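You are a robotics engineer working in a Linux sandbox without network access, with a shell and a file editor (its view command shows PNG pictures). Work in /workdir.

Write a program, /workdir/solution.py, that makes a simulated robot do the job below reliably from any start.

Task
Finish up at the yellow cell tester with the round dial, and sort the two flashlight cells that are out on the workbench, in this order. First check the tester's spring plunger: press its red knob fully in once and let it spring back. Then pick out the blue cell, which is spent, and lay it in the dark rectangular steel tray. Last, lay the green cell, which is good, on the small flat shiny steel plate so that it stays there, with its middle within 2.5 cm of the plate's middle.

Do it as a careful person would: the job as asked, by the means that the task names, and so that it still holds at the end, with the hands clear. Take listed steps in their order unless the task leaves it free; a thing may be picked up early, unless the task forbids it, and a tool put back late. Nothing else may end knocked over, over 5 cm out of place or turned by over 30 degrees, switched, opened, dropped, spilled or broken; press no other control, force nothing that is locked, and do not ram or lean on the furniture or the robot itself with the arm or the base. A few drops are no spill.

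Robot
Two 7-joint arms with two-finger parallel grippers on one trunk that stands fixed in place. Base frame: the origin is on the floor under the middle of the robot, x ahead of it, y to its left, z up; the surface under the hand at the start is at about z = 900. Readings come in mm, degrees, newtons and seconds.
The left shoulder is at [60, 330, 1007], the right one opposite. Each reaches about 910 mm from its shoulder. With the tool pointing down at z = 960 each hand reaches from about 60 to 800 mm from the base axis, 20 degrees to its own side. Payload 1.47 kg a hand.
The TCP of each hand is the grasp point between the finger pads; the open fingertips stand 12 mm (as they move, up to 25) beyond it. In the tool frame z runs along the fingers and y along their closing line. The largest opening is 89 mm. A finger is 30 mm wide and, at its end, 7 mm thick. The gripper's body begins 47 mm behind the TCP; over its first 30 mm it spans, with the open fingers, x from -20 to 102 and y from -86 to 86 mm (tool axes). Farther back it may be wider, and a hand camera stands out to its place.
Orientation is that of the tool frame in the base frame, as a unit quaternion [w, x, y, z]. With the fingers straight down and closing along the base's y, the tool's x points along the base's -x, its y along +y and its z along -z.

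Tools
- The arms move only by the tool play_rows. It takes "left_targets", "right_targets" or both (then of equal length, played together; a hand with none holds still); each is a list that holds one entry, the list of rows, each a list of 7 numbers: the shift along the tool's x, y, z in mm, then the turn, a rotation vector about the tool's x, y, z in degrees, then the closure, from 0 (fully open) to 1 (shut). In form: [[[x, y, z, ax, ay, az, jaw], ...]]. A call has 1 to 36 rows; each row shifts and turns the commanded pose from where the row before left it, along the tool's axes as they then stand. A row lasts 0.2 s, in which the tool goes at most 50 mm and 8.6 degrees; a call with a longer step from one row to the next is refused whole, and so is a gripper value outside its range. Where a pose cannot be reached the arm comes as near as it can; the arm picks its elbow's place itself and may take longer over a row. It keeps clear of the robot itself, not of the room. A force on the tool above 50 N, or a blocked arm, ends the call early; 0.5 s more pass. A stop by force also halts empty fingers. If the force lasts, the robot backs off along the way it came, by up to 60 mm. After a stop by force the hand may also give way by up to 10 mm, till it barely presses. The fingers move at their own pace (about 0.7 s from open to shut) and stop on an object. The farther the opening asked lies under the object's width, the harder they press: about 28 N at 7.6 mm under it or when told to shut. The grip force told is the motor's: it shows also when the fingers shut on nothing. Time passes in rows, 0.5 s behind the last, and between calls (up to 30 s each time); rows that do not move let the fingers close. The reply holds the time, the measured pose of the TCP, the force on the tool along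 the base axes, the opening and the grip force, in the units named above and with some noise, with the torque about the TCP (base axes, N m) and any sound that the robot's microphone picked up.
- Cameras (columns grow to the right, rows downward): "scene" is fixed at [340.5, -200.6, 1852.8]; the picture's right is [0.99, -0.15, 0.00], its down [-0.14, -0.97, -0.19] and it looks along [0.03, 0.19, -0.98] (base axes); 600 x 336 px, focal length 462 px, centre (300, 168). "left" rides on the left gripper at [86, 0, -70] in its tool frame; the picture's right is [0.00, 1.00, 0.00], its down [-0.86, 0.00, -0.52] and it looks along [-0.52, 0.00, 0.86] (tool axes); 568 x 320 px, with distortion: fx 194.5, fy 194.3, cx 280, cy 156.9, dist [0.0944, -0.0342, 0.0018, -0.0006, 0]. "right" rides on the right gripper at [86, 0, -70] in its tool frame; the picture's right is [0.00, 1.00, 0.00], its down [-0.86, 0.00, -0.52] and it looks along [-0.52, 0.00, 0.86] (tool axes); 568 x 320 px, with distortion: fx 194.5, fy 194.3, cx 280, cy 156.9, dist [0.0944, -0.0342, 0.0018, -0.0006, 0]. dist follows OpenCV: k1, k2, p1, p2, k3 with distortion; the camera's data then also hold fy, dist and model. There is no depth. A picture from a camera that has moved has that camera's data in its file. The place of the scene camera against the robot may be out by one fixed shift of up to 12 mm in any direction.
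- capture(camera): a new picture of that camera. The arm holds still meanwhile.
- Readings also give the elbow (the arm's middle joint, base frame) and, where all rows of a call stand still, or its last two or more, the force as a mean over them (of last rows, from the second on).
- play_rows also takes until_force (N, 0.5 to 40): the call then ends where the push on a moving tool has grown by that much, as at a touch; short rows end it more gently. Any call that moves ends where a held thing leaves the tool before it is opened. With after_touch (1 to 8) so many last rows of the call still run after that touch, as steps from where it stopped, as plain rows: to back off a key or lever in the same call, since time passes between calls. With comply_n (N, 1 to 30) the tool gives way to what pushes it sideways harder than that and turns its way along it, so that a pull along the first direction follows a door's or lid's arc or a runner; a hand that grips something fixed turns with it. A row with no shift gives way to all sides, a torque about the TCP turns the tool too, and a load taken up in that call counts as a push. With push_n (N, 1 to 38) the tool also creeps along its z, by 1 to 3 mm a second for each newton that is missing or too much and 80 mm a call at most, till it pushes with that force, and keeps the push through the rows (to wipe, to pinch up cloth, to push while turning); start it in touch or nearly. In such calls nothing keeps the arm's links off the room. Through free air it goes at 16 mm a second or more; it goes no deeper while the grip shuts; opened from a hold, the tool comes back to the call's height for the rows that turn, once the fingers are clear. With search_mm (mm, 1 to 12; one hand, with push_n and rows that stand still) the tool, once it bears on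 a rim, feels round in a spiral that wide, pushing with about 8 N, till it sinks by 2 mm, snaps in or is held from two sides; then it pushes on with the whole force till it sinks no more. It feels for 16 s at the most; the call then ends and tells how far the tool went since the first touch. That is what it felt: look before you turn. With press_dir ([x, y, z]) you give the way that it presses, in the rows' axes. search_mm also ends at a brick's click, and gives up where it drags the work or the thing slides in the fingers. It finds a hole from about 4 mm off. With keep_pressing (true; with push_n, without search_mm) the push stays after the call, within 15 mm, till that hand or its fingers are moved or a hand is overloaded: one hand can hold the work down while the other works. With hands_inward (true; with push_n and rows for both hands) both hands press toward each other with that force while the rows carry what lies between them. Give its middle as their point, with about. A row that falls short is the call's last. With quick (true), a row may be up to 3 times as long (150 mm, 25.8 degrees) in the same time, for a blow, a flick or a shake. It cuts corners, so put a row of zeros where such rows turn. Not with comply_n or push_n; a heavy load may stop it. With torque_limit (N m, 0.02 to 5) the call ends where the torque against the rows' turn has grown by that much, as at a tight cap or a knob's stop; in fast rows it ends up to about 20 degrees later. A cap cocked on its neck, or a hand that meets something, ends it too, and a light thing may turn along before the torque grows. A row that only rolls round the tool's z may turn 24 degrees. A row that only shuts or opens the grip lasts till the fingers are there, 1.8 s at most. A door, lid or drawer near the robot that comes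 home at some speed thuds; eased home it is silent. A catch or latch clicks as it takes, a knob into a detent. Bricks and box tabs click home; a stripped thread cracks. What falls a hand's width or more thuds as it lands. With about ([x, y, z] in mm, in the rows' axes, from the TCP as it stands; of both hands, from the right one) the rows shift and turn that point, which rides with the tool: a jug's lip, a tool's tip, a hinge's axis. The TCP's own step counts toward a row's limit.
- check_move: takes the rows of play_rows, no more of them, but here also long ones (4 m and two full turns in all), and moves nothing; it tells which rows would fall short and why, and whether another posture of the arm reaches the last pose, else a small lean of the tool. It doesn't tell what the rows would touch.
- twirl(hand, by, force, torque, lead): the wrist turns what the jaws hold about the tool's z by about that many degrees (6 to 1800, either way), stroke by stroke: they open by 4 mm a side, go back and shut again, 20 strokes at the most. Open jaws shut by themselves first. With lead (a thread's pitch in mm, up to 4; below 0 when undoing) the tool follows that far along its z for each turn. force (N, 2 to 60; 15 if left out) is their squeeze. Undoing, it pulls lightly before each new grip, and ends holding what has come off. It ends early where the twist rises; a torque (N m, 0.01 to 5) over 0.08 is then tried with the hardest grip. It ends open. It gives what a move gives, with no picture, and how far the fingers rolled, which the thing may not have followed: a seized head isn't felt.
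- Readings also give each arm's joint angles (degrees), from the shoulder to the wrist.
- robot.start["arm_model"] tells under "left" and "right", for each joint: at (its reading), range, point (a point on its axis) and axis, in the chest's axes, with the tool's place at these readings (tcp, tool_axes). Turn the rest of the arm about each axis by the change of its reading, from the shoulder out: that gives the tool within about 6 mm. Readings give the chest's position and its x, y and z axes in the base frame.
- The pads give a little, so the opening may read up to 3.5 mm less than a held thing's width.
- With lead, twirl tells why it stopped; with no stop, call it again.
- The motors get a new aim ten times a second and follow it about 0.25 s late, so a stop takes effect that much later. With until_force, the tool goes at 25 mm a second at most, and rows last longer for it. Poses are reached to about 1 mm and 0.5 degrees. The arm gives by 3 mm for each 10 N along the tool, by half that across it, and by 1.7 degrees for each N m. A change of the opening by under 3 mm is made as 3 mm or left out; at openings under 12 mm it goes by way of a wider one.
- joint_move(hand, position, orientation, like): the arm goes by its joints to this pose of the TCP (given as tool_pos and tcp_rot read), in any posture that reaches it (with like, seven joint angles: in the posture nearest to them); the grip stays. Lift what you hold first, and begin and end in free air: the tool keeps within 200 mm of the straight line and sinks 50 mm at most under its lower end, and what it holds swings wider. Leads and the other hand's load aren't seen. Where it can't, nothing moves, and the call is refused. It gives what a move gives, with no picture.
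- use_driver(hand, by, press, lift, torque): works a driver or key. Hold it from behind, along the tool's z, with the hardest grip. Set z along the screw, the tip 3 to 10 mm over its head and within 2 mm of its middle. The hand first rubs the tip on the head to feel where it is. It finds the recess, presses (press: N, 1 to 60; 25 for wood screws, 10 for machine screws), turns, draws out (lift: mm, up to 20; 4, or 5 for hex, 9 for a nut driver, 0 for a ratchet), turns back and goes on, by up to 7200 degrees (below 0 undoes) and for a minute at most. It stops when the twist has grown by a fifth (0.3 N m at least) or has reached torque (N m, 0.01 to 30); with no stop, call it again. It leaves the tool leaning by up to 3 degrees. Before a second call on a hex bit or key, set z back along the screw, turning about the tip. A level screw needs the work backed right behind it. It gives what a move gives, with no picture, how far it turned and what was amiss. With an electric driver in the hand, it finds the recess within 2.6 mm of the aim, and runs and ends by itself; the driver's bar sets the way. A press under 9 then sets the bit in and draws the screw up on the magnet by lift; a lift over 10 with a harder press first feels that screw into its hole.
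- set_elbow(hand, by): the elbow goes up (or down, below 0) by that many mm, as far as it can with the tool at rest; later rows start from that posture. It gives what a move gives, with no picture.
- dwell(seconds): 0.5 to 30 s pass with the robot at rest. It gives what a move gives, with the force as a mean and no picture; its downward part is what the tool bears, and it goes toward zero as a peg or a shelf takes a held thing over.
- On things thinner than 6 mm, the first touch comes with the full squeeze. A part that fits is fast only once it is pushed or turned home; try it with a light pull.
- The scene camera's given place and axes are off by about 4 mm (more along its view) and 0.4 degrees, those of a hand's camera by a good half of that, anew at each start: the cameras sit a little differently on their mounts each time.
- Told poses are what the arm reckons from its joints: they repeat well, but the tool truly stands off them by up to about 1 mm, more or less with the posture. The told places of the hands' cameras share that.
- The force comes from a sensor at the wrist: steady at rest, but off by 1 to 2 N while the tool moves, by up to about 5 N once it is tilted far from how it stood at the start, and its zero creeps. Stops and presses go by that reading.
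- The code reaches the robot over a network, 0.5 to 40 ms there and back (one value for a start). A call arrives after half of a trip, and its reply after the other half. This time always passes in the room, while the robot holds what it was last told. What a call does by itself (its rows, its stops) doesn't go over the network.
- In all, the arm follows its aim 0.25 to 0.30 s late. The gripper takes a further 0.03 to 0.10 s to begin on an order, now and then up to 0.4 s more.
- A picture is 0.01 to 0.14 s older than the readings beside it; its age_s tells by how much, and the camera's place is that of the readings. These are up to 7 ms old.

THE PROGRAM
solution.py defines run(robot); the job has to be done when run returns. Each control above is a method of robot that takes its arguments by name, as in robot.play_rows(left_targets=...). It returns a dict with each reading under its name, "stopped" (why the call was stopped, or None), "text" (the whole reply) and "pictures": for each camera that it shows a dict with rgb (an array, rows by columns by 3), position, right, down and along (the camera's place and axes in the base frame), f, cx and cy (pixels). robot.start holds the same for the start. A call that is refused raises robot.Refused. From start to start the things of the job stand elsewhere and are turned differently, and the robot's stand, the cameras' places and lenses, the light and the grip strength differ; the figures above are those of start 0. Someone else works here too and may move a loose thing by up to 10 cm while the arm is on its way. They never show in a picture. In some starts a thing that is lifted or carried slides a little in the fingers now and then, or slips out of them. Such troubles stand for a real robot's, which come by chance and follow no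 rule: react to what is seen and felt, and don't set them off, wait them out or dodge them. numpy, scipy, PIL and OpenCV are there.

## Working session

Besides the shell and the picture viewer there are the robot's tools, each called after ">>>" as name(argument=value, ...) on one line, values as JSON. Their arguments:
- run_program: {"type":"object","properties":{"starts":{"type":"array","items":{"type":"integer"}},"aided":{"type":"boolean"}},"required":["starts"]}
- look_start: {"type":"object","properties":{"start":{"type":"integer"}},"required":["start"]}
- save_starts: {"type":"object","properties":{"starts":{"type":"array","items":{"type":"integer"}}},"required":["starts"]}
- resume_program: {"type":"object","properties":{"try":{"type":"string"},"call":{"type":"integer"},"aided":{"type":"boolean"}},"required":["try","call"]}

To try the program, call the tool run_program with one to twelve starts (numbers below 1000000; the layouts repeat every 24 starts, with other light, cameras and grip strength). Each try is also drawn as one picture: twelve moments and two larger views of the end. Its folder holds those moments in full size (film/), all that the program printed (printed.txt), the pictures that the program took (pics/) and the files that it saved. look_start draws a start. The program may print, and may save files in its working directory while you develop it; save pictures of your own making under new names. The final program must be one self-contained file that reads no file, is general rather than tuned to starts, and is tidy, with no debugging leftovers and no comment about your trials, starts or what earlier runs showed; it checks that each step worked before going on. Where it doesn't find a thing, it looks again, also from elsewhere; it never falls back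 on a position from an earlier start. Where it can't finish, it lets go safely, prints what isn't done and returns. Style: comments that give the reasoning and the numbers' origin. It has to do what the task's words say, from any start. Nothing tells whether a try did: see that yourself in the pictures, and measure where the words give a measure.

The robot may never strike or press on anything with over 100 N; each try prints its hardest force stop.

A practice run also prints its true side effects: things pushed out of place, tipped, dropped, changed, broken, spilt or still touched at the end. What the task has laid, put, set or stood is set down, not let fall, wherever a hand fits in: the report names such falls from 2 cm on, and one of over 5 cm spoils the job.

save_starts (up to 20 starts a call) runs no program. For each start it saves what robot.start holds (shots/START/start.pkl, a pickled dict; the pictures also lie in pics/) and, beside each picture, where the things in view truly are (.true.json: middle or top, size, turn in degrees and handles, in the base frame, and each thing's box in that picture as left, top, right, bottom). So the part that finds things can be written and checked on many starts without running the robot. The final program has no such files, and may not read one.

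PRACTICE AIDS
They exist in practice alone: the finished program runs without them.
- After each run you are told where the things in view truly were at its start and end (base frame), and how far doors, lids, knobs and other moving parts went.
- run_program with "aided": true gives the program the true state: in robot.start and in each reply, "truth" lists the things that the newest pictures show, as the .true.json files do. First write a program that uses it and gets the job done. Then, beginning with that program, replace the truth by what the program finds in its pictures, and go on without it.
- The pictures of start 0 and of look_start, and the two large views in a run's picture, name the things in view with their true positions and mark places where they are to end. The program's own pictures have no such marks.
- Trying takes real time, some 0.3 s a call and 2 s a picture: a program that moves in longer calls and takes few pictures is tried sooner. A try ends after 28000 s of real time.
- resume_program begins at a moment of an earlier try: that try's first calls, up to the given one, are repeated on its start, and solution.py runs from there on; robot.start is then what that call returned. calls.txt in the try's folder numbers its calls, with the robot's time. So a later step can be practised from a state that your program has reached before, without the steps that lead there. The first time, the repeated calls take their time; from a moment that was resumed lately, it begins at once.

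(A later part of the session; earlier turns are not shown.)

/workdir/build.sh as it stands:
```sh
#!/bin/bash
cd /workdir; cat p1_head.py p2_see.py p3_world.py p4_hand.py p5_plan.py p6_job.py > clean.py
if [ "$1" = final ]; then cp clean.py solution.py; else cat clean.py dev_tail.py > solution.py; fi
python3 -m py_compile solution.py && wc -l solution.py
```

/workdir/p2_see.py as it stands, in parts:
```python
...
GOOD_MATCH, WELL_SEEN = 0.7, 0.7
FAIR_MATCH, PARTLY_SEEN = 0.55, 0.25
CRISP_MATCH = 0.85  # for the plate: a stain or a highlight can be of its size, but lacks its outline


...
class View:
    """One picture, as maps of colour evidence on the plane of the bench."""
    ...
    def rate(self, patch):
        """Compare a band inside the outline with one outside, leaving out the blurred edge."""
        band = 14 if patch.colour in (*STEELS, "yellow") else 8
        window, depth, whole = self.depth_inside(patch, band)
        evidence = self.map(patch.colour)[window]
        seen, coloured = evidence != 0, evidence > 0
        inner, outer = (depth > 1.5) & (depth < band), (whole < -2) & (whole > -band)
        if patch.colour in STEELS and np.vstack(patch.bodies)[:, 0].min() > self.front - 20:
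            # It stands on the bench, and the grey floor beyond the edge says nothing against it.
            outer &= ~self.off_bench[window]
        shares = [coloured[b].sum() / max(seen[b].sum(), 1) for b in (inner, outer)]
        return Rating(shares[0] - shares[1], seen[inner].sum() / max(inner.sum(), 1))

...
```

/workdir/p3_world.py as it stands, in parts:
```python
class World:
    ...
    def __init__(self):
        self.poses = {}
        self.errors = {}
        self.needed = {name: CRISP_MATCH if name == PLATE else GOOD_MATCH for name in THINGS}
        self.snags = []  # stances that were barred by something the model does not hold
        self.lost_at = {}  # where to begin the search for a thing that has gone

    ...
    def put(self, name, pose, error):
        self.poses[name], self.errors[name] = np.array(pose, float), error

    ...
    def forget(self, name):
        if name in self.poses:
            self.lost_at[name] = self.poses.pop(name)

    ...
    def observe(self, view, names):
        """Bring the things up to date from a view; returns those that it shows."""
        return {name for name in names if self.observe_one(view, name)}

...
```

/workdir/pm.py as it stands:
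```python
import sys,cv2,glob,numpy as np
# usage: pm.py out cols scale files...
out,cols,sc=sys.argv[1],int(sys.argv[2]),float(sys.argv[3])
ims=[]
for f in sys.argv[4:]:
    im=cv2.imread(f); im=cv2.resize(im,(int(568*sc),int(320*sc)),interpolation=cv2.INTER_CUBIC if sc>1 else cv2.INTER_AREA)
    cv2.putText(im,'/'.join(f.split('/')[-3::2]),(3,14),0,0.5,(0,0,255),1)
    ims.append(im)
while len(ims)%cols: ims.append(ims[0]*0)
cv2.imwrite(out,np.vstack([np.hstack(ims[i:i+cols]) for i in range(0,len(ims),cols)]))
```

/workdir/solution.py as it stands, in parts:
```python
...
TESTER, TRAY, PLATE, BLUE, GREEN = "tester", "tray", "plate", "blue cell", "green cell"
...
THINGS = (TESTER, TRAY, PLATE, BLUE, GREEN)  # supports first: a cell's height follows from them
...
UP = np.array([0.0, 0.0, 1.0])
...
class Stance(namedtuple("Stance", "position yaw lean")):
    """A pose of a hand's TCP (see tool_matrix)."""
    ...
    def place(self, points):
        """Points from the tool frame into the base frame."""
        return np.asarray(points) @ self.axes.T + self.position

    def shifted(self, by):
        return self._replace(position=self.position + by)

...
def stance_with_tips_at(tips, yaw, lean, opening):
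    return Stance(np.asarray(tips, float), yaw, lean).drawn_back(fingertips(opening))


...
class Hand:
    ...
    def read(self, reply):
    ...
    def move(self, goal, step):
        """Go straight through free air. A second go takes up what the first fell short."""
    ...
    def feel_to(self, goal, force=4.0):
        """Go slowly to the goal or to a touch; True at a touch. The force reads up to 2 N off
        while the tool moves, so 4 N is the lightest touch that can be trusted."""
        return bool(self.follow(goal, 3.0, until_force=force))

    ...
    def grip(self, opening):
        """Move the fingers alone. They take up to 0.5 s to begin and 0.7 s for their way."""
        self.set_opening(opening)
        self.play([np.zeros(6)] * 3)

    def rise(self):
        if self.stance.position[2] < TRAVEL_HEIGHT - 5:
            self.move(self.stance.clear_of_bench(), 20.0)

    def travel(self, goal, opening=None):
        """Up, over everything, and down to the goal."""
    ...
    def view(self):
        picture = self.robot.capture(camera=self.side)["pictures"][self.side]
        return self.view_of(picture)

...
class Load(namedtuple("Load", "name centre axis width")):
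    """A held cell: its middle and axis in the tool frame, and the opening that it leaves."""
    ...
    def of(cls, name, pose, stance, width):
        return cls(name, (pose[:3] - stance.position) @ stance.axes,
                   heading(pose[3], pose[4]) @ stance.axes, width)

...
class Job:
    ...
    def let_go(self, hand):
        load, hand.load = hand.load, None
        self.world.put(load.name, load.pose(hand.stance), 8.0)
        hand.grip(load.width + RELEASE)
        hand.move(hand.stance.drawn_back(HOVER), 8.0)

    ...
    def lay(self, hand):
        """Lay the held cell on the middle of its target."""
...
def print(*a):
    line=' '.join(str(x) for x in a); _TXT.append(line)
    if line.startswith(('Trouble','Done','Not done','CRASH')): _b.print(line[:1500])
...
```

>>> run_program(starts=[10,11,7,14,15], aided=true)

```text
start 10: the program ran to its end; ended at 130 s after 72 calls; force stops 0; side effects: none; picture: runs/016_start10/film.png
truly, at the start (base frame, mm): cell tester plunger middle [580.0, -77.0, 920.0], slid to -0.0 (shut 0.0, open 12.0); loose blue cell middle [572.0, -10.0, 928.0], turned -180.0 degrees; steel parts dish middle [279.0, -67.0, 915.0], turned -2.0 degrees; loose green cell middle [443.0, 24.0, 912.0], turned 90.0 degrees; steel plate middle [503.0, 203.0, 906.0], turned 30.0 degrees; dry wheel bearing middle [400.0, -350.0, 909.0], turned 90.0 degrees; thirteen millimetre wrench middle [280.0, -350.0, 902.0], turned 90.0 degrees; work light switch middle [421.0, 479.0, 933.0], turned to -24.0 degrees (shut -24.0, open 24.0); hub lug nut middle [700.0, 101.0, 917.0], turned 90.0 degrees; idler arm bushing middle [640.0, -350.0, 928.0], slid to 0.0 (shut 0.0, open 12.0); door remote door button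 middle [309.0, -543.0, 926.0], slid to -0.0 (shut 0.0, open 5.0); door remote middle [320.0, -540.0, 910.0], turned 105.0 degrees; idler arm middle [655.0, -389.0, 915.0], turned -70.0 degrees; work light middle [380.0, 550.0, 933.0], turned -180.0 degrees
truly, at the end (base frame, mm): cell tester plunger middle [580.0, -77.0, 920.0], slid to -0.0 (shut 0.0, open 12.0); loose blue cell middle [275.0, -68.0, 915.0], turned -179.0 degrees; steel parts dish middle [279.0, -67.0, 915.0], turned -2.0 degrees; loose green cell middle [502.0, 198.0, 924.0], turned 105.0 degrees; steel plate middle [503.0, 203.0, 906.0], turned 30.0 degrees; dry wheel bearing middle [400.0, -350.0, 909.0], turned 90.0 degrees; thirteen millimetre wrench middle [280.0, -350.0, 902.0], turned 90.0 degrees; work light switch middle [421.0, 479.0, 933.0], turned to -24.0 degrees (shut -24.0, open 24.0); door remote door button middle [309.0, -543.0, 926.0], slid to -0.0 (shut 0.0, open 5.0); work light middle [380.0, 550.0, 933.0], turned -180.0 degrees; door remote middle [320.0, -540.0, 910.0], turned 105.0 degrees; idler arm bushing middle [640.0, -350.0, 928.0], slid to 0.0 (shut 0.0, open 12.0); idler arm middle [655.0, -389.0, 915.0], turned -70.0 degrees; blue shop rag middle [615.0, -518.0, 912.0], its own corners [[668.0, -581.0, 903.0], [673.0, -571.0, 909.0], [689.0, -561.0, 910.0], [668.0, -580.0, 919.0]], 29% lying open
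truly, parts that move: cell tester plunger slides from 0 (shut) to 12 (open) mm: -0 at the start, -0 to 12 on the way, -0 at the end; work light switch turns from -24 (shut) to 24 (open) degrees: -24 at the start, -24 to -24 on the way, -24 at the end; idler arm bushing slides from 0 (shut) to 12 (open) mm: 0 at the start, 0 to 0 on the way, 0 at the end; door remote door button slides from 0 (shut) to 5 (open) mm: -0 at the start, -0 to -0 on the way, -0 at the end; bearing packer ram slides from 0 (shut) to 42 (open) mm: -0 at the start, -0 to -0 on the way, -0 at the end; bench cabinet right first drawer slides from 0 (shut) to 294 (open) mm: 0 at the start, 0 to 0 on the way, 0 at the end; bench cabinet middle first drawer slides from 0 (shut) to 294 (open) mm: 0 at the start, 0 to 0 on the way, 0 at the end; bench cabinet right second drawer slides from 0 (shut) to 294 (open) mm: 0 at the start, 0 to 0 on the way, 0 at the end
Done.

start 11: the program ran to its end; ended at 119 s after 67 calls; force stops 0; side effects: none; picture: runs/016_start11/film.png
truly, at the start (base frame, mm): cell tester plunger middle [630.0, -177.0, 920.0], slid to -0.0 (shut 0.0, open 12.0); loose blue cell middle [622.0, -110.0, 928.0], turned -180.0 degrees; steel parts dish middle [355.0, -226.0, 915.0], turned 77.0 degrees; loose green cell middle [552.0, -1.0, 912.0], turned 90.0 degrees; steel plate middle [403.0, 162.0, 906.0], turned 43.0 degrees; thirteen millimetre wrench middle [330.0, -450.0, 902.0], turned 90.0 degrees; dry wheel bearing middle [450.0, -450.0, 909.0], turned 90.0 degrees; work light switch middle [471.0, 379.0, 933.0], turned to -24.0 degrees (shut -24.0, open 24.0); hub lug nut middle [750.0, -40.0, 917.0], turned 90.0 degrees; bench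 cabinet right first drawer middle [443.0, -290.0, 743.0], slid to 0.0 (shut 0.0, open 294.0); work light middle [430.0, 450.0, 933.0], turned -180.0 degrees
truly, at the end (base frame, mm): cell tester plunger middle [630.0, -177.0, 920.0], slid to -0.0 (shut 0.0, open 12.0); loose blue cell middle [355.0, -227.0, 915.0], turned -180.0 degrees; steel parts dish middle [355.0, -226.0, 915.0], turned 77.0 degrees; loose green cell middle [403.0, 163.0, 924.0], turned 90.0 degrees; steel plate middle [403.0, 162.0, 906.0], turned 43.0 degrees; work light middle [430.0, 450.0, 933.0], turned -180.0 degrees; work light switch middle [471.0, 379.0, 933.0], turned to -24.0 degrees (shut -24.0, open 24.0); thirteen millimetre wrench middle [330.0, -450.0, 902.0], turned 90.0 degrees; dry wheel bearing middle [450.0, -450.0, 909.0], turned 90.0 degrees; flat light pack middle [430.0, 576.0, 933.0], turned -180.0 degrees; door remote door button middle [359.0, -643.0, 926.0], slid to -0.0 (shut 0.0, open 5.0); door remote middle [370.0, -640.0, 910.0], turned 105.0 degrees; medium cross head screwdriver middle [569.0, 666.0, 913.0], turned 86.0 degrees; idler arm bushing middle [690.0, -450.0, 928.0], slid to 0.0 (shut 0.0, open 12.0)
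truly, parts that move: cell tester plunger slides from 0 (shut) to 12 (open) mm: -0 at the start, -0 to 12 on the way, -0 at the end; work light switch turns from -24 (shut) to 24 (open) degrees: -24 at the start, -24 to -24 on the way, -24 at the end; bench cabinet right first drawer slides from 0 (shut) to 294 (open) mm: 0 at the start, 0 to 0 on the way, 0 at the end; idler arm bushing slides from 0 (shut) to 12 (open) mm: 0 at the start, 0 to 0 on the way, 0 at the end; bearing packer ram slides from 0 (shut) to 42 (open) mm: -0 at the start, -0 to -0 on the way, -0 at the end; door remote door button slides from 0 (shut) to 5 (open) mm: -0 at the start, -0 to -0 on the way, -0 at the end; bench cabinet right second drawer slides from 0 (shut) to 294 (open) mm: 0 at the start, 0 to 0 on the way, 0 at the end; bench cabinet middle first drawer slides from 0 (shut) to 294 (open) mm: 0 at the start, 0 to 0 on the way, 0 at the end
Done.

start 7: the program ran to its end; ended at 116 s after 67 calls; force stops 0; side effects: none; picture: runs/016_start7/film.png
truly, at the start (base frame, mm): cell tester plunger middle [580.0, -127.0, 920.0], slid to -0.0 (shut 0.0, open 12.0); loose blue cell middle [572.0, -60.0, 928.0], turned -180.0 degrees; steel parts dish middle [325.0, -213.0, 915.0], turned 81.0 degrees; loose green cell middle [438.0, -17.0, 912.0], turned 90.0 degrees; steel plate middle [348.0, 130.0, 906.0], turned 71.0 degrees; dry wheel bearing middle [400.0, -400.0, 909.0], turned 90.0 degrees; thirteen millimetre wrench middle [280.0, -400.0, 902.0], turned 90.0 degrees; hub lug nut middle [635.0, 80.0, 917.0], turned 90.0 degrees; work light switch middle [421.0, 429.0, 933.0], turned to -24.0 degrees (shut -24.0, open 24.0); bench cabinet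 right first drawer middle [393.0, -240.0, 743.0], slid to 0.0 (shut 0.0, open 294.0); idler arm bushing middle [640.0, -400.0, 928.0], slid to 0.0 (shut 0.0, open 12.0)
truly, at the end (base frame, mm): cell tester plunger middle [580.0, -127.0, 920.0], slid to -0.0 (shut 0.0, open 12.0); loose blue cell middle [324.0, -212.0, 915.0], turned -179.0 degrees; steel parts dish middle [325.0, -213.0, 915.0], turned 81.0 degrees; loose green cell middle [349.0, 131.0, 924.0], turned 90.0 degrees; steel plate middle [348.0, 130.0, 906.0], turned 71.0 degrees; work light switch middle [421.0, 429.0, 933.0], turned to -24.0 degrees (shut -24.0, open 24.0); dry wheel bearing middle [400.0, -400.0, 909.0], turned 90.0 degrees; thirteen millimetre wrench middle [280.0, -400.0, 902.0], turned 90.0 degrees; work light middle [380.0, 500.0, 933.0], turned -180.0 degrees; door remote door button middle [309.0, -593.0, 926.0], slid to -0.0 (shut 0.0, open 5.0); door remote middle [320.0, -590.0, 910.0], turned 105.0 degrees; flat light pack middle [380.0, 626.0, 933.0], turned -180.0 degrees; idler arm bushing middle [640.0, -400.0, 928.0], slid to 0.0 (shut 0.0, open 12.0); idler arm middle [655.0, -439.0, 915.0], turned -70.0 degrees; blue shop rag middle [615.0, -568.0, 912.0], its own corners [[668.0, -631.0, 903.0], [673.0, -621.0, 909.0], [689.0, -611.0, 910.0], [668.0, -630.0, 919.0]], 29% lying open; bench cabinet middle first drawer middle [392.0, 391.0, 743.0], slid to 0.0 (shut 0.0, open 294.0)
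truly, parts that move: cell tester plunger slides from 0 (shut) to 12 (open) mm: -0 at the start, -0 to 12 on the way, -0 at the end; work light switch turns from -24 (shut) to 24 (open) degrees: -24 at the start, -24 to -24 on the way, -24 at the end; bench cabinet right first drawer slides from 0 (shut) to 294 (open) mm: 0 at the start, 0 to 0 on the way, 0 at the end; idler arm bushing slides from 0 (shut) to 12 (open) mm: 0 at the start, 0 to 0 on the way, 0 at the end; bench cabinet middle first drawer slides from 0 (shut) to 294 (open) mm: 0 at the start, 0 to 0 on the way, 0 at the end; bearing packer ram slides from 0 (shut) to 42 (open) mm: -0 at the start, -0 to -0 on the way, -0 at the end; door remote door button slides from 0 (shut) to 5 (open) mm: -0 at the start, -0 to -0 on the way, -0 at the end; bench cabinet right second drawer slides from 0 (shut) to 294 (open) mm: 0 at the start, 0 to 0 on the way, 0 at the end
Done.

start 14: the program ran to its end; ended at 145 s after 82 calls; force stops 0; side effects: none; picture: runs/016_start14/film.png
truly, at the start (base frame, mm): cell tester plunger middle [580.0, -177.0, 920.0], slid to -0.0 (shut 0.0, open 12.0); loose blue cell middle [572.0, -110.0, 928.0], turned -180.0 degrees; steel parts dish middle [462.0, -278.0, 915.0], turned -1.0 degrees; loose green cell middle [514.0, 77.0, 912.0], turned 90.0 degrees; steel plate middle [334.0, -58.0, 906.0], turned 20.0 degrees; thirteen millimetre wrench middle [280.0, -450.0, 902.0], turned 90.0 degrees; hub lug nut middle [700.0, -9.0, 917.0], turned 90.0 degrees; dry wheel bearing middle [400.0, -450.0, 909.0], turned 90.0 degrees; work light switch middle [421.0, 379.0, 933.0], turned to -24.0 degrees (shut -24.0, open 24.0); work light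 middle [380.0, 450.0, 933.0], turned -180.0 degrees
truly, at the end (base frame, mm): cell tester plunger middle [580.0, -177.0, 920.0], slid to -0.0 (shut 0.0, open 12.0); loose blue cell middle [460.0, -275.0, 915.0], turned 166.0 degrees; steel parts dish middle [462.0, -278.0, 915.0], turned -1.0 degrees; loose green cell middle [332.0, -60.0, 924.0], turned 93.0 degrees; steel plate middle [334.0, -58.0, 906.0], turned 20.0 degrees; thirteen millimetre wrench middle [280.0, -450.0, 902.0], turned 90.0 degrees; dry wheel bearing middle [400.0, -450.0, 909.0], turned 90.0 degrees; door remote door button middle [309.0, -643.0, 926.0], slid to -0.0 (shut 0.0, open 5.0); door remote middle [320.0, -640.0, 910.0], turned 105.0 degrees; idler arm bushing middle [640.0, -450.0, 928.0], slid to 0.0 (shut 0.0, open 12.0); idler arm middle [655.0, -489.0, 915.0], turned -70.0 degrees
truly, parts that move: cell tester plunger slides from 0 (shut) to 12 (open) mm: -0 at the start, -0 to 12 on the way, -0 at the end; work light switch turns from -24 (shut) to 24 (open) degrees: -24 at the start, -24 to -24 on the way, -24 at the end; bearing packer ram slides from 0 (shut) to 42 (open) mm: -0 at the start, -0 to -0 on the way, -0 at the end; idler arm bushing slides from 0 (shut) to 12 (open) mm: 0 at the start, 0 to 0 on the way, 0 at the end; door remote door button slides from 0 (shut) to 5 (open) mm: -0 at the start, -0 to -0 on the way, -0 at the end; heat gun trigger slides from 0 (shut) to 9 (open) mm: -0 at the start, -0 to -0 on the way, -0 at the end
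Trouble: the green cell is not between the fingers.
Done.

start 15: the program ran to its end; ended at 114 s after 70 calls; force stops 0; side effects: none; picture: runs/016_start15/film.png
truly, at the start (base frame, mm): cell tester plunger middle [580.0, -77.0, 920.0], slid to -0.0 (shut 0.0, open 12.0); loose blue cell middle [572.0, -10.0, 928.0], turned -180.0 degrees; steel parts dish middle [407.0, -123.0, 915.0], turned -126.0 degrees; loose green cell middle [527.0, 172.0, 912.0], turned 90.0 degrees; steel plate middle [396.0, 215.0, 906.0], turned 163.0 degrees; dry wheel bearing middle [400.0, -350.0, 909.0], turned 90.0 degrees; thirteen millimetre wrench middle [280.0, -350.0, 902.0], turned 90.0 degrees; hub lug nut middle [700.0, 66.0, 917.0], turned 90.0 degrees; work light switch middle [421.0, 479.0, 933.0], turned to -24.0 degrees (shut -24.0, open 24.0); idler arm bushing middle [640.0, -350.0, 928.0], slid to 0.0 (shut 0.0, open 12.0); door remote door button middle [309.0, -543.0, 926.0], slid to -0.0 (shut 0.0, open 5.0); door remote middle [320.0, -540.0, 910.0], turned 105.0 degrees; idler arm middle [655.0, -389.0, 915.0], turned -70.0 degrees
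truly, at the end (base frame, mm): cell tester plunger middle [580.0, -77.0, 920.0], slid to -0.0 (shut 0.0, open 12.0); loose blue cell middle [404.0, -125.0, 915.0], turned -179.0 degrees; steel parts dish middle [407.0, -123.0, 915.0], turned -126.0 degrees; loose green cell middle [396.0, 214.0, 924.0], turned 89.0 degrees; steel plate middle [396.0, 215.0, 906.0], turned 163.0 degrees; dry wheel bearing middle [400.0, -350.0, 909.0], turned 90.0 degrees; thirteen millimetre wrench middle [280.0, -350.0, 902.0], turned 90.0 degrees; work light switch middle [421.0, 479.0, 933.0], turned to -24.0 degrees (shut -24.0, open 24.0); work light middle [380.0, 550.0, 933.0], turned -180.0 degrees; door remote door button middle [309.0, -543.0, 926.0], slid to -0.0 (shut 0.0, open 5.0); door remote middle [320.0, -540.0, 910.0], turned 105.0 degrees; idler arm bushing middle [640.0, -350.0, 928.0], slid to 0.0 (shut 0.0, open 12.0); flat light pack middle [380.0, 676.0, 933.0], turned -180.0 degrees; idler arm middle [655.0, -389.0, 915.0], turned -70.0 degrees; blue shop rag middle [615.0, -518.0, 912.0], its own corners [[668.0, -581.0, 903.0], [673.0, -571.0, 909.0], [689.0, -561.0, 910.0], [668.0, -580.0, 919.0]], 29% lying open
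truly, parts that move: cell tester plunger slides from 0 (shut) to 12 (open) mm: -0 at the start, -0 to 12 on the way, -0 at the end; work light switch turns from -24 (shut) to 24 (open) degrees: -24 at the start, -24 to -24 on the way, -24 at the end; idler arm bushing slides from 0 (shut) to 12 (open) mm: 0 at the start, 0 to 0 on the way, 0 at the end; door remote door button slides from 0 (shut) to 5 (open) mm: -0 at the start, -0 to -0 on the way, -0 at the end; bearing packer ram slides from 0 (shut) to 42 (open) mm: -0 at the start, -0 to -0 on the way, -0 at the end; line winder crank turns from 0 (shut) to 360 (open) degrees: 0 at the start, 0 to 0 on the way, 0 at the end
Done.
```

```bash
cd /workdir && cat t_see.py | head -40; python3 pm.py v/a.png 2 1.3 shots/37/pics/000_right.png shots/32/pics/000_right.png shots/34/pics/000_right.png shots/18/pics/000_right.png; grep -n "not between" -B12 runs/016_start14/log.txt | grep -vE "see (tester|plate|tray|blue)" | cut -c1-200
```

```text
import sys,pickle,json,time
exec(open('p1_head.py').read()+open('p2_see.py').read())
def fingers(st,cam):
    R=from_quaternion(st[cam+'_tcp_rot']);p=np.array(st[cam+'_tool_pos'])
    return [np.array(list(itertools.product(*zip(lo,hi))))@R.T+p for lo,hi in finger_boxes(st[cam+'_gripper_width'])]
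def truths(things):
    T={t['name']:t for t in things}; o={}
    if 'cell tester plunger' in T:
        t=T['cell tester plunger']; h=t['handles'][0]; o[TESTER]=np.array([h[0],h[1]+85-t['now'],900,0,0])
    for n,k,dy in [(TRAY,'steel parts dish',90),(PLATE,'steel plate',0),(BLUE,'loose blue cell',0),(GREEN,'loose green cell',0)]:
        if k in T: o[n]=np.array([*T[k]['centre'],T[k]['yaw']+dy,T[k]['tilt']])
    return o
if __name__=='__main__':
  np.set_printoptions(precision=1,suppress=True,linewidth=200)
  res=[]
  for s in range(int(sys.argv[1]),int(sys.argv[2])):
    st=pickle.load(open(f'shots/{s}/start.pkl','rb'))
    T=truths(sum([json.load(open(f'shots/{s}/pics/000_{c}.true.json'))['things'] for c in ['scene','left','right']],[]))
    for cam in ['scene','left','right']:
        t0=time.time()
        v=View(st['pictures'][cam],fingers(st,cam) if cam!='scene' else ())
        for n in THINGS:
            for g in v.guesses(n):
                if not (g[0]>150 and apart((g[0],abs(g[1])),SHOULDER)<790): continue
                if n==BLUE: g[:3]=v.along_ray(g[:3],928)
                p=fit([v],n,g); r=v.rate_thing(n,p)
                e=p-T[n]; e[3]=wrap(e[3],360 if n==TESTER else 180)
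                res.append((s,cam,n,e[0],e[1],e[3],r.match,r.seen))
            r=v.rate_thing(n,T[n]); res.append((s,cam,n+'T',0,0,0,r.match,r.seen))
    print(s,round(time.time()-t0,1),end='; ',flush=True)
  pickle.dump(res,open(f'res{sys.argv[1]}.pkl','wb'))
115-   see green cell True [514.2  75.4 912.   89.8   0. ] m1.00 s1.00 e3.5 ERR [ 0.2 -1.6  0.  -0.2  0. ]
116-   plan_grasp -> Grasp(stance=Stance(position=array([514.2,  75.4, 924.6]), yaw=np.float64(359.84393959174724), lean=0), opening=70, width=50.0, room=10.0) (1.2s)
117-#50 t=85.7 l 2r  [513.8, 74.8, 1034.4] F[-0.3, 0.2, 0.1] w70.1 J[40, 8, -11, 96, 1, 75, -152] 
118-#51 t=87.1 l 4r  [514.7, 76.0, 990.1] F[-0.4, 0.3, 0.0] w70.1 J[39, 9, -11, 102, 1, 68, -152] 
119-#52 capture {'camera': 'left'} 
121-   see green cell True [515.   75.8 912.   90.1   0. ] m1.00 s1.00 e2.9 ERR [ 1.  -1.2  0.   0.1  0. ]
122-   plan_grasp -> Grasp(stance=Stance(position=array([515. ,  75.8, 924.6]), yaw=np.float64(360.061671722288), lean=0), opening=70, width=50.0, room=10.0) (1.2s)
123-#53 t=91.4 l 5r  [515.4, 75.6, 954.3] F[-0.4, 0.0, 0.1] w70.1 J[39, 10, -10, 106, 2, 63, -152] 
124-#54 t=94.2 l 11r feel [515.4, 75.5, 924.2] F[-0.1, 0.3, -0.1] w70.1 J[38, 12, -10, 109, 2, 58, -152] 
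125-#55 t=96.1 l 4r  [515.5, 75.4, 924.2] F[-0.3, 0.2, 0.0] w0.0 J[38, 12, -10, 109, 2, 58, -152] 
126-#56 t=98.1 l 4r  [515.5, 75.2, 924.7] F[-0.1, 0.2, 0.0] w70.1 J[38, 12, -10, 109, 2, 58, -152] 
127:Trouble: the green cell is not between the fingers.
```

View /workdir/v/a.png

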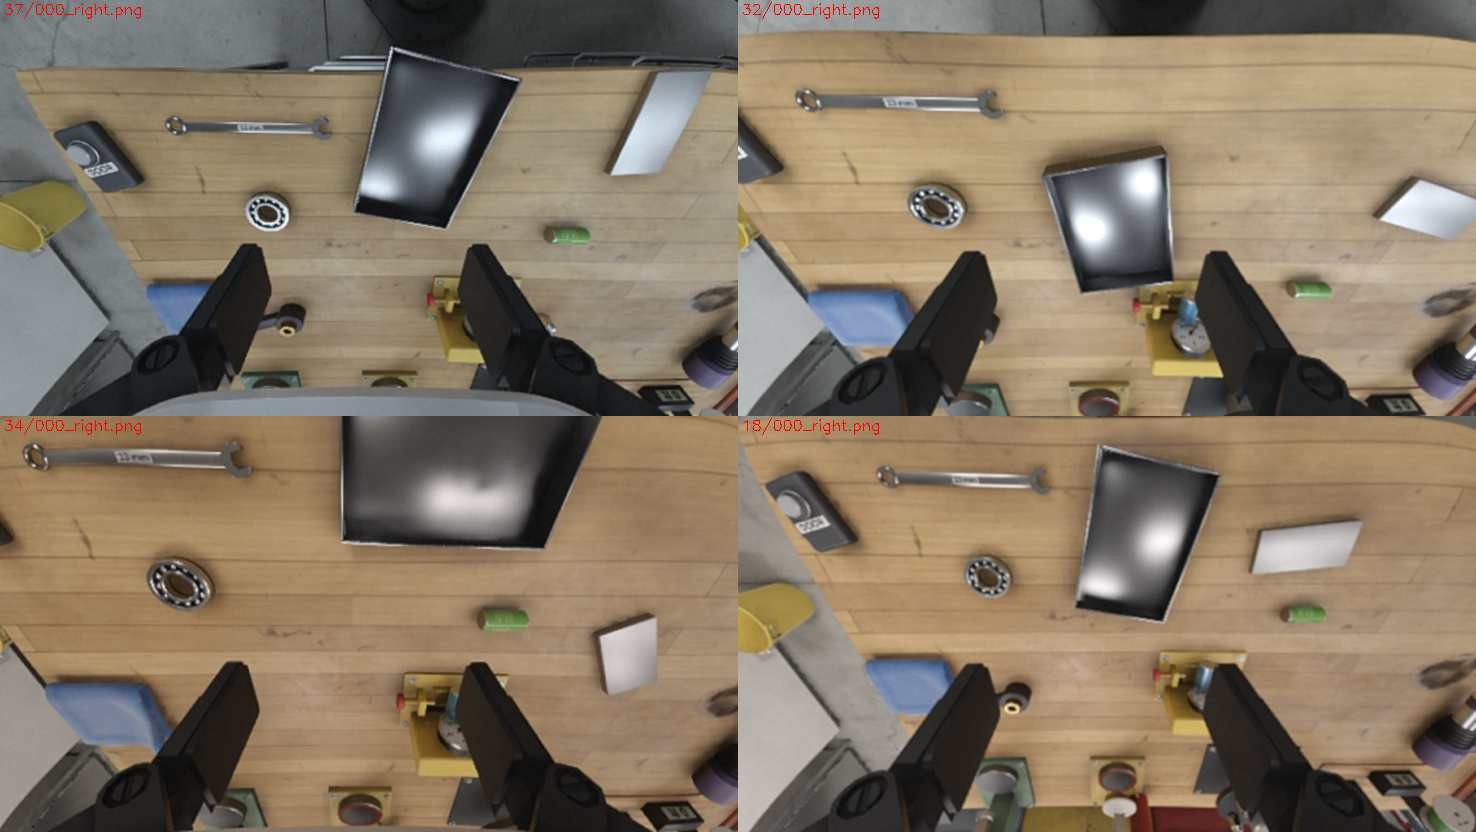

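```bash
cd /workdir && python3 - <<'E'
def sub(f,a,b):
    s=open(f).read(); assert s.count(a)==1,(f,a,s.count(a)); open(f,'w').write(s.replace(a,b))
f='p2_see.py'
sub(f,'''np.vstack(patch.bodies)[:, 0].min() > self.front - 20:''','''np.vstack(patch.bodies)[:, 0].mean() > self.front + 20:''')
sub(f,'''CRISP_MATCH = 0.85  # for the plate: a stain or a highlight can be of its size, but lacks its outline
''','''# Grey is common, so steel has to match better. A corner of the floor can have three sides of the
# tray's four, and a stain or a highlight can be of the plate's size, though with a softer outline.
STEEL_MATCH = {TRAY: 0.78, PLATE: 0.85}
''')
sub('p3_world.py','''{name: CRISP_MATCH if name == PLATE else GOOD_MATCH for name in THINGS}''','''{name: STEEL_MATCH.get(name, GOOD_MATCH) for name in THINGS}''')
E
cat > resume_tail.py <<'E'

# ---- RESUME HARNESS ----
def _first_look(self):
    self.world.observe(View(self.robot.capture(camera="scene")["pictures"]["scene"]), THINGS)
    _setup(self)
Job.first_look=_first_look
Job.press_plunger=lambda self,attempt: None
E
cat > setup_a.py <<'E'
def _setup(self):
    h=self.hands[1]; h.closure=1.0
    self.world.put(TESTER,[630,-110,900,0,0],3); self.world.forget(BLUE)
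    h.load=Load(BLUE,np.array([-19.,0,16]),np.array([-1.,0,0]),23.5)
    try: self.lay(h)
    except Trouble as t: print('Trouble',t)
E
./build.sh; cat resume_tail.py setup_a.py >> solution.py
```

```text
1451 solution.py
```

>>> resume_program(try="012_start11", call=35, aided=true)

```text
start 11: the program ran to its end; ended at 145 s after 50 calls; force stops 0; side effects: none; picture: runs/017_start11/film.png
truly, at the start (base frame, mm): cell tester plunger middle [630.0, -177.0, 920.0], slid to -0.0 (shut 0.0, open 12.0); loose blue cell middle [622.0, -110.0, 928.0], turned -180.0 degrees; steel parts dish middle [355.0, -226.0, 915.0], turned 77.0 degrees; loose green cell middle [552.0, -1.0, 912.0], turned 90.0 degrees; steel plate middle [403.0, 162.0, 906.0], turned 43.0 degrees; thirteen millimetre wrench middle [330.0, -450.0, 902.0], turned 90.0 degrees; dry wheel bearing middle [450.0, -450.0, 909.0], turned 90.0 degrees; work light switch middle [471.0, 379.0, 933.0], turned to -24.0 degrees (shut -24.0, open 24.0); hub lug nut middle [750.0, -40.0, 917.0], turned 90.0 degrees; bench cabinet right first drawer middle [443.0, -290.0, 743.0], slid to 0.0 (shut 0.0, open 294.0); work light middle [430.0, 450.0, 933.0], turned -180.0 degrees
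truly, at the end (base frame, mm): cell tester plunger middle [630.0, -177.0, 920.0], slid to -0.0 (shut 0.0, open 12.0); loose blue cell middle [448.0, -238.0, 915.0], turned 175.0 degrees; steel parts dish middle [452.0, -238.0, 915.0], turned 77.0 degrees; loose green cell middle [402.0, 162.0, 924.0], turned 90.0 degrees; steel plate middle [403.0, 162.0, 906.0], turned 43.0 degrees; work light middle [430.0, 450.0, 933.0], turned -180.0 degrees; work light switch middle [471.0, 379.0, 933.0], turned to -24.0 degrees (shut -24.0, open 24.0); thirteen millimetre wrench middle [330.0, -450.0, 902.0], turned 90.0 degrees; dry wheel bearing middle [450.0, -450.0, 909.0], turned 90.0 degrees; flat light pack middle [430.0, 576.0, 933.0], turned -180.0 degrees; door remote door button middle [359.0, -643.0, 926.0], slid to -0.0 (shut 0.0, open 5.0); door remote middle [370.0, -640.0, 910.0], turned 105.0 degrees; medium cross head screwdriver middle [569.0, 666.0, 913.0], turned 86.0 degrees; idler arm bushing middle [690.0, -450.0, 928.0], slid to 0.0 (shut 0.0, open 12.0)
truly, parts that move: cell tester plunger slides from 0 (shut) to 12 (open) mm: -0 at the start, -0 to -0 on the way, -0 at the end; work light switch turns from -24 (shut) to 24 (open) degrees: -24 at the start, -24 to -24 on the way, -24 at the end; bench cabinet right first drawer slides from 0 (shut) to 294 (open) mm: 0 at the start, 0 to 0 on the way, 0 at the end; idler arm bushing slides from 0 (shut) to 12 (open) mm: 0 at the start, 0 to 0 on the way, 0 at the end; door remote door button slides from 0 (shut) to 5 (open) mm: -0 at the start, -0 to -0 on the way, -0 at the end; bench cabinet middle first drawer slides from 0 (shut) to 294 (open) mm: 0 at the start, 0 to 0 on the way, 0 at the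 end; line winder crank turns from 0 (shut) to 360 (open) degrees: 0 at the start, 0 to 0 on the way, 0 at the end
Trouble the blue cell slipped out of the fingers
Done.
```

```bash
cd /workdir && grep -vE "^   see (tester|plate|green)" runs/017_start11/log.txt | sed -E 's/np.float64//g; s/Stance\(position=array//; s/  +/ /g; s/J\[[^]]*\]//' | cut -c1-170 | head -48
```

```text
#1 capture {'camera': 'scene'} 
 see tray True [ 451. -238.5 930. 167.2 0. ] m0.99 s1.00 e21.9 ERR [-1. -0.5 0. 0.2 0. ]
 see blue cell True [ 577.1 -114.8 912. 8.9 0. ] m1.00 s1.00 e21.6 ERR [ -1.9 -0.8 -4. -1.1 -10. ]
 plan_release -> ([ 432.1, -236.7, 931.1]), yaw=(-5.387216697217104), lean=(-0.11445289454536003)) (0.1s)
 carrying_height -> 1003.0878375903343 (0.0s)
#2 t=60.0 r 7r [431.9, -236.9, 1160.5] F[-0.2, 0.0, -0.1] w0.0  
Trouble the blue cell slipped out of the fingers
#3 t=60.9 r 2r [427.8, -233.5, 1129.7] F[0.0, 0.1, 0.2] w88.9  
#4 capture {'camera': 'right'} 
 see tray True [ 452.4 -237.8 930. 166.6 0. ] m0.98 s1.00 e3.8 ERR [ 0.4 0.2 0. -0.4 0. ]
 see blue cell True [ 582.8 -113. 912. 12. 0. ] m0.97 s0.98 e4.8 ERR [ 3.8 1. -4. 2. -10. ]
#5 t=63.8 r 7r [581.8, -113.6, 1068.6] F[-0.1, 0.2, 0.0] w88.9  
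#6 capture {'camera': 'right'} 
 see tray True [ 452.4 -237.8 930. 166.6 0. ] m1.00 s0.44 e3.8 ERR [ 0.4 0.2 0. -0.4 0. ]
 see blue cell True [ 580.9 -114.2 912. 9.1 0. ] m1.00 s1.00 e3.4 ERR [ 1.9 -0.2 -4. -0.9 -10. ]
 plan_grasp -> Grasp(stance=([ 572.5, -115.5, 930.5]), yaw=(9.135989961535143), lean=20), opening=46, width=24.0, room=10.068545878840268) (1.0s)
#7 t=67.0 r 5r [547.7, -119.3, 1036.5] F[0.0, 0.1, 0.5] w45.5  
#8 t=68.3 r 4r [562.3, -117.1, 993.3] F[0.2, 0.0, 0.8] w45.5  
#9 capture {'camera': 'right'} 
 see blue cell True [ 582.7 -113.6 912. 9.4 0. ] m0.67 s1.00 e4.9 ERR [ 3.7 0.4 -4. -0.6 -10. ]
 plan_grasp -> Grasp(stance=([ 574.3, -115. , 930.5]), yaw=(9.436405242501035), lean=20), opening=46, width=24.0, room=8.071777579375862) (1.0s)
#10 t=72.5 r 5r [563.8, -117.1, 958.2] F[0.1, 0.1, 0.7] w45.5  
#11 t=75.2 r 11r feel [575.4, -115.4, 931.3] F[-0.1, 0.0, 0.6] w45.5  
#12 t=77.0 r 4r [575.3, -115.4, 931.2] F[-0.2, -0.1, 0.6] w23.5  
#13 t=78.5 r 5r [565.2, -116.8, 958.8] F[0.2, 0.1, -0.1] w23.5  
 plan_release -> ([ 444.7, -237.1, 934.2]), yaw=(-5.413156372144758), lean=(20.01715253901237)) (0.1s)
 carrying_height -> 1006.2400386024212 (0.0s)
#14 t=80.2 r 5r [565.2, -116.9, 1007.2] F[0.0, 0.1, 0.1] w23.5  
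#15 t=82.7 r 10r [445.3, -237.0, 1004.9] F[0.4, 0.2, 0.0] w23.5  
#16 capture {'camera': 'right'} 
 see tray True [ 452.4 -237.8 930. 166.6 0. ] m0.94 s0.63 e3.8 ERR [ 0.4 0.2 0. -0.4 0. ]
#17 t=89.0 r 28r feel [444.4, -237.4, 934.1] F[0.2, -0.2, 1.2] w23.5  ['stopped in row 27 (right hand): the force on the tool changed by as much as was asked; the command
#18 t=90.5 r 4r [444.4, -237.3, 934.1] F[0.5, 0.1, 0.7] w37.6  
#19 t=92.5 r 7r [429.4, -236.1, 977.0] F[0.4, 0.1, 0.5] w37.6  
#20 t=94.0 r 5r [408.0, -234.0, 1034.4] F[0.4, 0.3, 0.4] w37.6  
#21 t=95.3 r 4r [429.6, -231.7, 1129.4] F[0.0, 0.3, 0.0] w88.9  
#22 capture {'camera': 'right'} 
 see tray True [ 452.6 -237.9 930. 166.8 0. ] m0.98 s1.00 e3.8 ERR [ 0.6 0.1 0. -0.2 0. ]
 see blue cell True [ 449. -237.9 914.9 -5.4 0. ] m0.99 s1.00 e3.9 ERR [ 1. 0.1 -0.1 -0.4 0. ]
 see tray True [ 452.6 -237.9 930. 166.8 0. ] m0.98 s1.00 e3.8 ERR [ 0.6 0.1 0. -0.2 0. ]
 see blue cell True [ 449. -237.9 914.9 -5.4 0. ] m0.99 s1.00 e3.9 ERR [ 1. 0.1 -0.1 -0.4 0. ]
#23 dwell {'seconds': 2} 
#24 capture {'camera': 'right'} 
 see tray True [ 452.6 -238. 930. 166.7 0. ] m0.98 s1.00 e3.8 ERR [ 0.6 0. 0. -0.3 0. ]
 see blue cell True [ 449. -237.9 914.9 -5.4 0. ] m0.99 s1.00 e3.9 ERR [ 1. 0.1 -0.1 -0.4 0. ]
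#25 t=101.0 r 6r [329.4, -360.0, 1180.7] F[0.4, 0.3, 0.1] w88.9  
#26 t=103.3 l 8r [401.0, 162.7, 1069.8] F[0.0, -0.5, -0.3] w88.9  
#27 capture {'camera': 'left'} 
```

```bash
cd /workdir && grep -n -B3 "plan_release" runs/016_start11/log.txt | head -5 | cut -c1-150
cat > setup_b.py <<'E'
def _setup(self):
    h=self.hands[1]; h.closure=1.0
    self.world.put(TESTER,[630,-110,900,0,0],3); self.world.forget(BLUE)
    T=self.robot.T
    h.load=Load.of(BLUE,T[BLUE]*[1,1,1,1,0],h.stance,h.opening)
    st=Stance(np.zeros(3),-90.,h.stance.lean); st=st.shifted(np.array([480,-90,912.])-st.place(h.load.centre))
    h.travel(st.shifted(15*UP)); h.feel_to(st.shifted(-5*UP)); self.let_go(h); h.rise(); h.view()
    c=T[BLUE].copy()
    g=stance_with_tips_at(c[:3]+[0,0,2.5],-90.,-58.,24)
    h.move(g.shifted(130*UP),30.); h.grip(45); h.move(g.shifted(30*UP),20.); h.feel_to(g); h.grip(0)
    h.load=Load.of(BLUE,c*[1,1,1,1,0],h.stance,h.opening)
    h.move(g.shifted(130*UP),15.)
    st=Stance(np.zeros(3),-13.,31.); st=st.shifted(np.array([385,-233,928.])-st.place(h.load.centre))
    h.move(st.shifted(110*UP),20.); h.move(st.shifted(20*UP),20.); h.feel_to(st.shifted(-5*UP))
    h.load=None; h.grip(40); h.move(h.stance.shifted(60*UP),10.); h.view(); print('Trouble: staged',T[BLUE])
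    self.world.put(BLUE,[385,-233,940,-13,0],8); self.laid.add(BLUE)
E
./build.sh; cat resume_tail.py setup_b.py >> solution.py
```

```text
64-#28 t=44.8 r 4r  [602.9, -111.0, 946.8] F[0.1, 0.3, 0.9] w23.5 J[37, 11, -14, 112, -8, 38, -150] 
65-#29 t=46.4 r 5r  [592.7, -111.4, 975.1] F[0.4, 0.3, -0.2] w23.5 J[38, 8, -14, 112, -9, 42, -149] 
66-#30 t=47.7 r 4r  [557.9, -110.0, 974.2] F[0.3, 0.2, -0.1] w23.5 J[39, 2, -13, 119, -13, 41, -144] 
67:   plan_release -> Stance(position=array([ 333.8, -225.4,  933.8]), yaw=np.float64(-0.1726042083870551), lean=np.float64(20.036348719876887)) (0.1s
--
1451 solution.py
```

>>> resume_program(try="016_start11", call=30, aided=true)

```text
start 11: the program ran to its end; ended at 75 s after 15 calls; force stops 0; side effects: test cell0 was dropped, not set down; loose blue cell was let fall 5 cm into its place; picture: runs/018_start11/film.png
truly, at the start (base frame, mm): cell tester plunger middle [630.0, -177.0, 920.0], slid to -0.0 (shut 0.0, open 12.0); loose blue cell middle [622.0, -110.0, 928.0], turned -180.0 degrees; steel parts dish middle [355.0, -226.0, 915.0], turned 77.0 degrees; loose green cell middle [552.0, -1.0, 912.0], turned 90.0 degrees; steel plate middle [403.0, 162.0, 906.0], turned 43.0 degrees; thirteen millimetre wrench middle [330.0, -450.0, 902.0], turned 90.0 degrees; dry wheel bearing middle [450.0, -450.0, 909.0], turned 90.0 degrees; work light switch middle [471.0, 379.0, 933.0], turned to -24.0 degrees (shut -24.0, open 24.0); hub lug nut middle [750.0, -40.0, 917.0], turned 90.0 degrees; bench cabinet right first drawer middle [443.0, -290.0, 743.0], slid to 0.0 (shut 0.0, open 294.0); work light middle [430.0, 450.0, 933.0], turned -180.0 degrees
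truly, at the end (base frame, mm): cell tester plunger middle [630.0, -177.0, 920.0], slid to -0.0 (shut 0.0, open 12.0); loose blue cell middle [462.0, -124.0, 912.0], turned 84.0 degrees; steel parts dish middle [355.0, -226.0, 915.0], turned 77.0 degrees; loose green cell middle [552.0, -1.0, 912.0], turned 90.0 degrees; steel plate middle [403.0, 162.0, 906.0], turned 43.0 degrees; work light middle [430.0, 450.0, 933.0], turned -180.0 degrees; work light switch middle [471.0, 379.0, 933.0], turned to -24.0 degrees (shut -24.0, open 24.0); hub lug nut middle [750.0, -40.0, 917.0], turned 90.0 degrees; dry wheel bearing middle [450.0, -450.0, 909.0], turned 90.0 degrees; thirteen millimetre wrench middle [330.0, -450.0, 902.0], turned 90.0 degrees; idler arm bushing middle [690.0, -450.0, 928.0], slid to 0.0 (shut 0.0, open 12.0); idler arm middle [705.0, -489.0, 915.0], turned -70.0 degrees; medium cross head screwdriver middle [569.0, 666.0, 913.0], turned 86.0 degrees
truly, parts that move: cell tester plunger slides from 0 (shut) to 12 (open) mm: -0 at the start, -0 to 12 on the way, -0 at the end; work light switch turns from -24 (shut) to 24 (open) degrees: -24 at the start, -24 to -24 on the way, -24 at the end; bench cabinet right first drawer slides from 0 (shut) to 294 (open) mm: 0 at the start, 0 to 0 on the way, 0 at the end; idler arm bushing slides from 0 (shut) to 12 (open) mm: 0 at the start, 0 to 0 on the way, 0 at the end; bench cabinet right second drawer slides from 0 (shut) to 294 (open) mm: 0 at the start, 0 to 0 on the way, 0 at the end
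Traceback (most recent call last):
  File "solution.py", line 1449, in run
    try: _run(spy)
         ~~~~^^^^^
  File "solution.py", line 1383, in run
    undone = Job(robot).work()
  File "solution.py", line 1370, in work
    self.first_look()
    ~~~~~~~~~~~~~~~^^
  File "solution.py", line 1456, in _first_look
    _setup(self)
    ~~~~~~^^^^^^
  File "solution.py", line 1470, in _setup
    h.move(g.shifted(130*UP),15.)
    ~~~~~~^^^^^^^^^^^^^^^^^^^^^^^
  File "solution.py", line 725, in move
    stopped = self.follow(goal, step)
  File "solution.py", line 716, in follow
    return self.play(steps, **options)
           ~~~~~~~~~^^^^^^^^^^^^^^^^^^
  File "solution.py", line 705, in play
    raise Slip(f"the {name} slipped out of the fingers")
<run_path>.Slip: the blue cell slipped out of the fingers
CRASH Traceback (most recent call last):
  File "solution.py", line 1449, in run
    try: _run(spy)
         ~~~~^^^^^
  File "solution.py", line 1383, in run
    undone = Job(robot).work()
  File "solution.py", line 1370, in work
    self.first_look()
    ~~~~~~~~~~~~~~~^^
  File "solution.py", line 1456, in _first_look
    _setup(self)
    ~~~~~~^^^^^^
  File "solution.py", line 1470, in _setup
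    h.move(g.shifted(130*UP),15.)
    ~~~~~~^^^^^^^^^^^^^^^^^^^^^^^
  File "solution.py", line 725, in move
    stopped = self.follow(goal, step)
  File "solution.py", line 716, in follow
    return self.play(steps, **options)
           ~~~~~~~~~^^^^^^^^^^^^^^^^^^
  File "solution.py", line 705, in play
    raise Slip(f"the {name} slipped out of the fingers")
<run_path>.Slip: the blue cell slipped out of the fingers
```

```bash
cd /workdir && grep -E "^#" runs/018_start11/log.txt | cut -c1-170 | tail -7
sed -i 's/g=stance_with_tips_at(c\[:3\]+\[0,0,2.5\],-90.,-58.,24)/g=stance_with_tips_at(c[:3]+[0,6,2.5],-90.,-58.,24)/' setup_b.py; ./build.sh; cat resume_tail.py setup_b.py >> solution.py
```

```text
#9 capture {'camera': 'right'} 
#10 t=65.3 r 12r  [480.6, -112.7, 1056.9] F[-2.2, 0.7, 1.1] w37.6 J[33, -8, -27, 126, 59, 69, -111] 
#11 t=67.2 r 4r  [480.6, -112.7, 1056.9] F[-2.1, 0.7, 1.2] w44.9 J[33, -8, -27, 126, 59, 69, -111] 
#12 t=69.0 r 6r  [479.7, -112.0, 957.6] F[-1.8, 0.3, 1.5] w44.9 J[32, 0, -27, 131, 67, 65, -125] 
#13 t=71.7 r 11r feel [480.0, -112.3, 927.7] F[-2.1, 0.2, 1.3] w44.9 J[32, 4, -27, 132, 71, 65, -131] 
#14 t=73.4 r 4r  [479.9, -112.3, 927.8] F[-2.1, 0.3, 1.5] w23.5 J[32, 4, -27, 132, 71, 65, -131] 
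#15 t=75.2 r 10r  [479.8, -112.7, 1029.4] F[-2.0, 0.5, 0.9] w0.0 J[31, -6, -25, 128, 61, 68, -115] ['stopped in row 8 (right hand): the held thing left the tool; the comm
1451 solution.py
```

>>> resume_program(try="016_start11", call=30, aided=true)

```text
start 11: the program ran to its end; ended at 52 s after 3 calls; force stops 0; side effects: none; picture: runs/019_start11/film.png
truly, at the start (base frame, mm): cell tester plunger middle [630.0, -177.0, 920.0], slid to -0.0 (shut 0.0, open 12.0); loose blue cell middle [622.0, -110.0, 928.0], turned -180.0 degrees; steel parts dish middle [355.0, -226.0, 915.0], turned 77.0 degrees; loose green cell middle [552.0, -1.0, 912.0], turned 90.0 degrees; steel plate middle [403.0, 162.0, 906.0], turned 43.0 degrees; thirteen millimetre wrench middle [330.0, -450.0, 902.0], turned 90.0 degrees; dry wheel bearing middle [450.0, -450.0, 909.0], turned 90.0 degrees; work light switch middle [471.0, 379.0, 933.0], turned to -24.0 degrees (shut -24.0, open 24.0); hub lug nut middle [750.0, -40.0, 917.0], turned 90.0 degrees; bench cabinet right first drawer middle [443.0, -290.0, 743.0], slid to 0.0 (shut 0.0, open 294.0); work light middle [430.0, 450.0, 933.0], turned -180.0 degrees
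truly, at the end (base frame, mm): cell tester plunger middle [630.0, -177.0, 920.0], slid to -0.0 (shut 0.0, open 12.0); loose blue cell middle [516.0, -89.0, 912.0], turned 135.0 degrees; steel parts dish middle [355.0, -226.0, 915.0], turned 77.0 degrees; loose green cell middle [552.0, -1.0, 912.0], turned 90.0 degrees; steel plate middle [403.0, 162.0, 906.0], turned 43.0 degrees; work light middle [430.0, 450.0, 933.0], turned -180.0 degrees; hub lug nut middle [750.0, -40.0, 917.0], turned 90.0 degrees; work light switch middle [471.0, 379.0, 933.0], turned to -24.0 degrees (shut -24.0, open 24.0); flat light pack middle [430.0, 576.0, 933.0], turned -180.0 degrees; dry wheel bearing middle [450.0, -450.0, 909.0], turned 90.0 degrees; hub lug nut middle [893.0, 69.0, 991.0], turned 90.0 degrees; hub lug nut middle [915.0, 2.0, 991.0], turned 90.0 degrees; thirteen millimetre wrench middle [330.0, -450.0, 902.0], turned 90.0 degrees; medium cross head screwdriver middle [569.0, 666.0, 913.0], turned 86.0 degrees; idler arm bushing middle [690.0, -450.0, 928.0], slid to 0.0 (shut 0.0, open 12.0)
truly, parts that move: cell tester plunger slides from 0 (shut) to 12 (open) mm: -0 at the start, -0 to -0 on the way, -0 at the end; work light switch turns from -24 (shut) to 24 (open) degrees: -24 at the start, -24 to -24 on the way, -24 at the end; bench cabinet right first drawer slides from 0 (shut) to 294 (open) mm: 0 at the start, 0 to 0 on the way, 0 at the end; idler arm bushing slides from 0 (shut) to 12 (open) mm: 0 at the start, 0 to 0 on the way, 0 at the end
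Traceback (most recent call last):
  File "solution.py", line 1449, in run
    try: _run(spy)
         ~~~~^^^^^
  File "solution.py", line 1383, in run
    undone = Job(robot).work()
  File "solution.py", line 1370, in work
    self.first_look()
    ~~~~~~~~~~~~~~~^^
  File "solution.py", line 1456, in _first_look
    _setup(self)
    ~~~~~~^^^^^^
  File "solution.py", line 1465, in _setup
    h.travel(st.shifted(15*UP)); h.feel_to(st.shifted(-5*UP)); self.let_go(h); h.rise(); h.view()
    ~~~~~~~~^^^^^^^^^^^^^^^^^^^
  File "solution.py", line 761, in travel
    self.move(above, 20.0 if self.load else 36.0)
    ~~~~~~~~~^^^^^^^^^^^^^^^^^^^^^^^^^^^^^^^^^^^^
  File "solution.py", line 725, in move
    stopped = self.follow(goal, step)
  File "solution.py", line 716, in follow
    return self.play(steps, **options)
           ~~~~~~~~~^^^^^^^^^^^^^^^^^^
  File "solution.py", line 705, in play
    raise Slip(f"the {name} slipped out of the fingers")
<run_path>.Slip: the blue cell slipped out of the fingers
CRASH Traceback (most recent call last):
  File "solution.py", line 1449, in run
    try: _run(spy)
         ~~~~^^^^^
  File "solution.py", line 1383, in run
    undone = Job(robot).work()
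  File "solution.py", line 1370, in work
    self.first_look()
    ~~~~~~~~~~~~~~~^^
  File "solution.py", line 1456, in _first_look
    _setup(self)
    ~~~~~~^^^^^^
  File "solution.py", line 1465, in _setup
    h.travel(st.shifted(15*UP)); h.feel_to(st.shifted(-5*UP)); self.let_go(h); h.rise(); h.view()
    ~~~~~~~~^^^^^^^^^^^^^^^^^^^
  File "solution.py", line 761, in travel
    self.move(above, 20.0 if self.load else 36.0)
    ~~~~~~~~~^^^^^^^^^^^^^^^^^^^^^^^^^^^^^^^^^^^^
  File "solution.py", line 725, in move
    stopped = self.follow(goal, step)
  File "solution.py", line 716, in follow
    return self.play(steps, **options)
           ~~~~~~~~~^^^^^^^^^^^^^^^^^^
  File "solution.py", line 705, in play
    raise Slip(f"the {name} slipped out of the fingers")
<run_path>.Slip: the blue cell slipped out of the fingers
```

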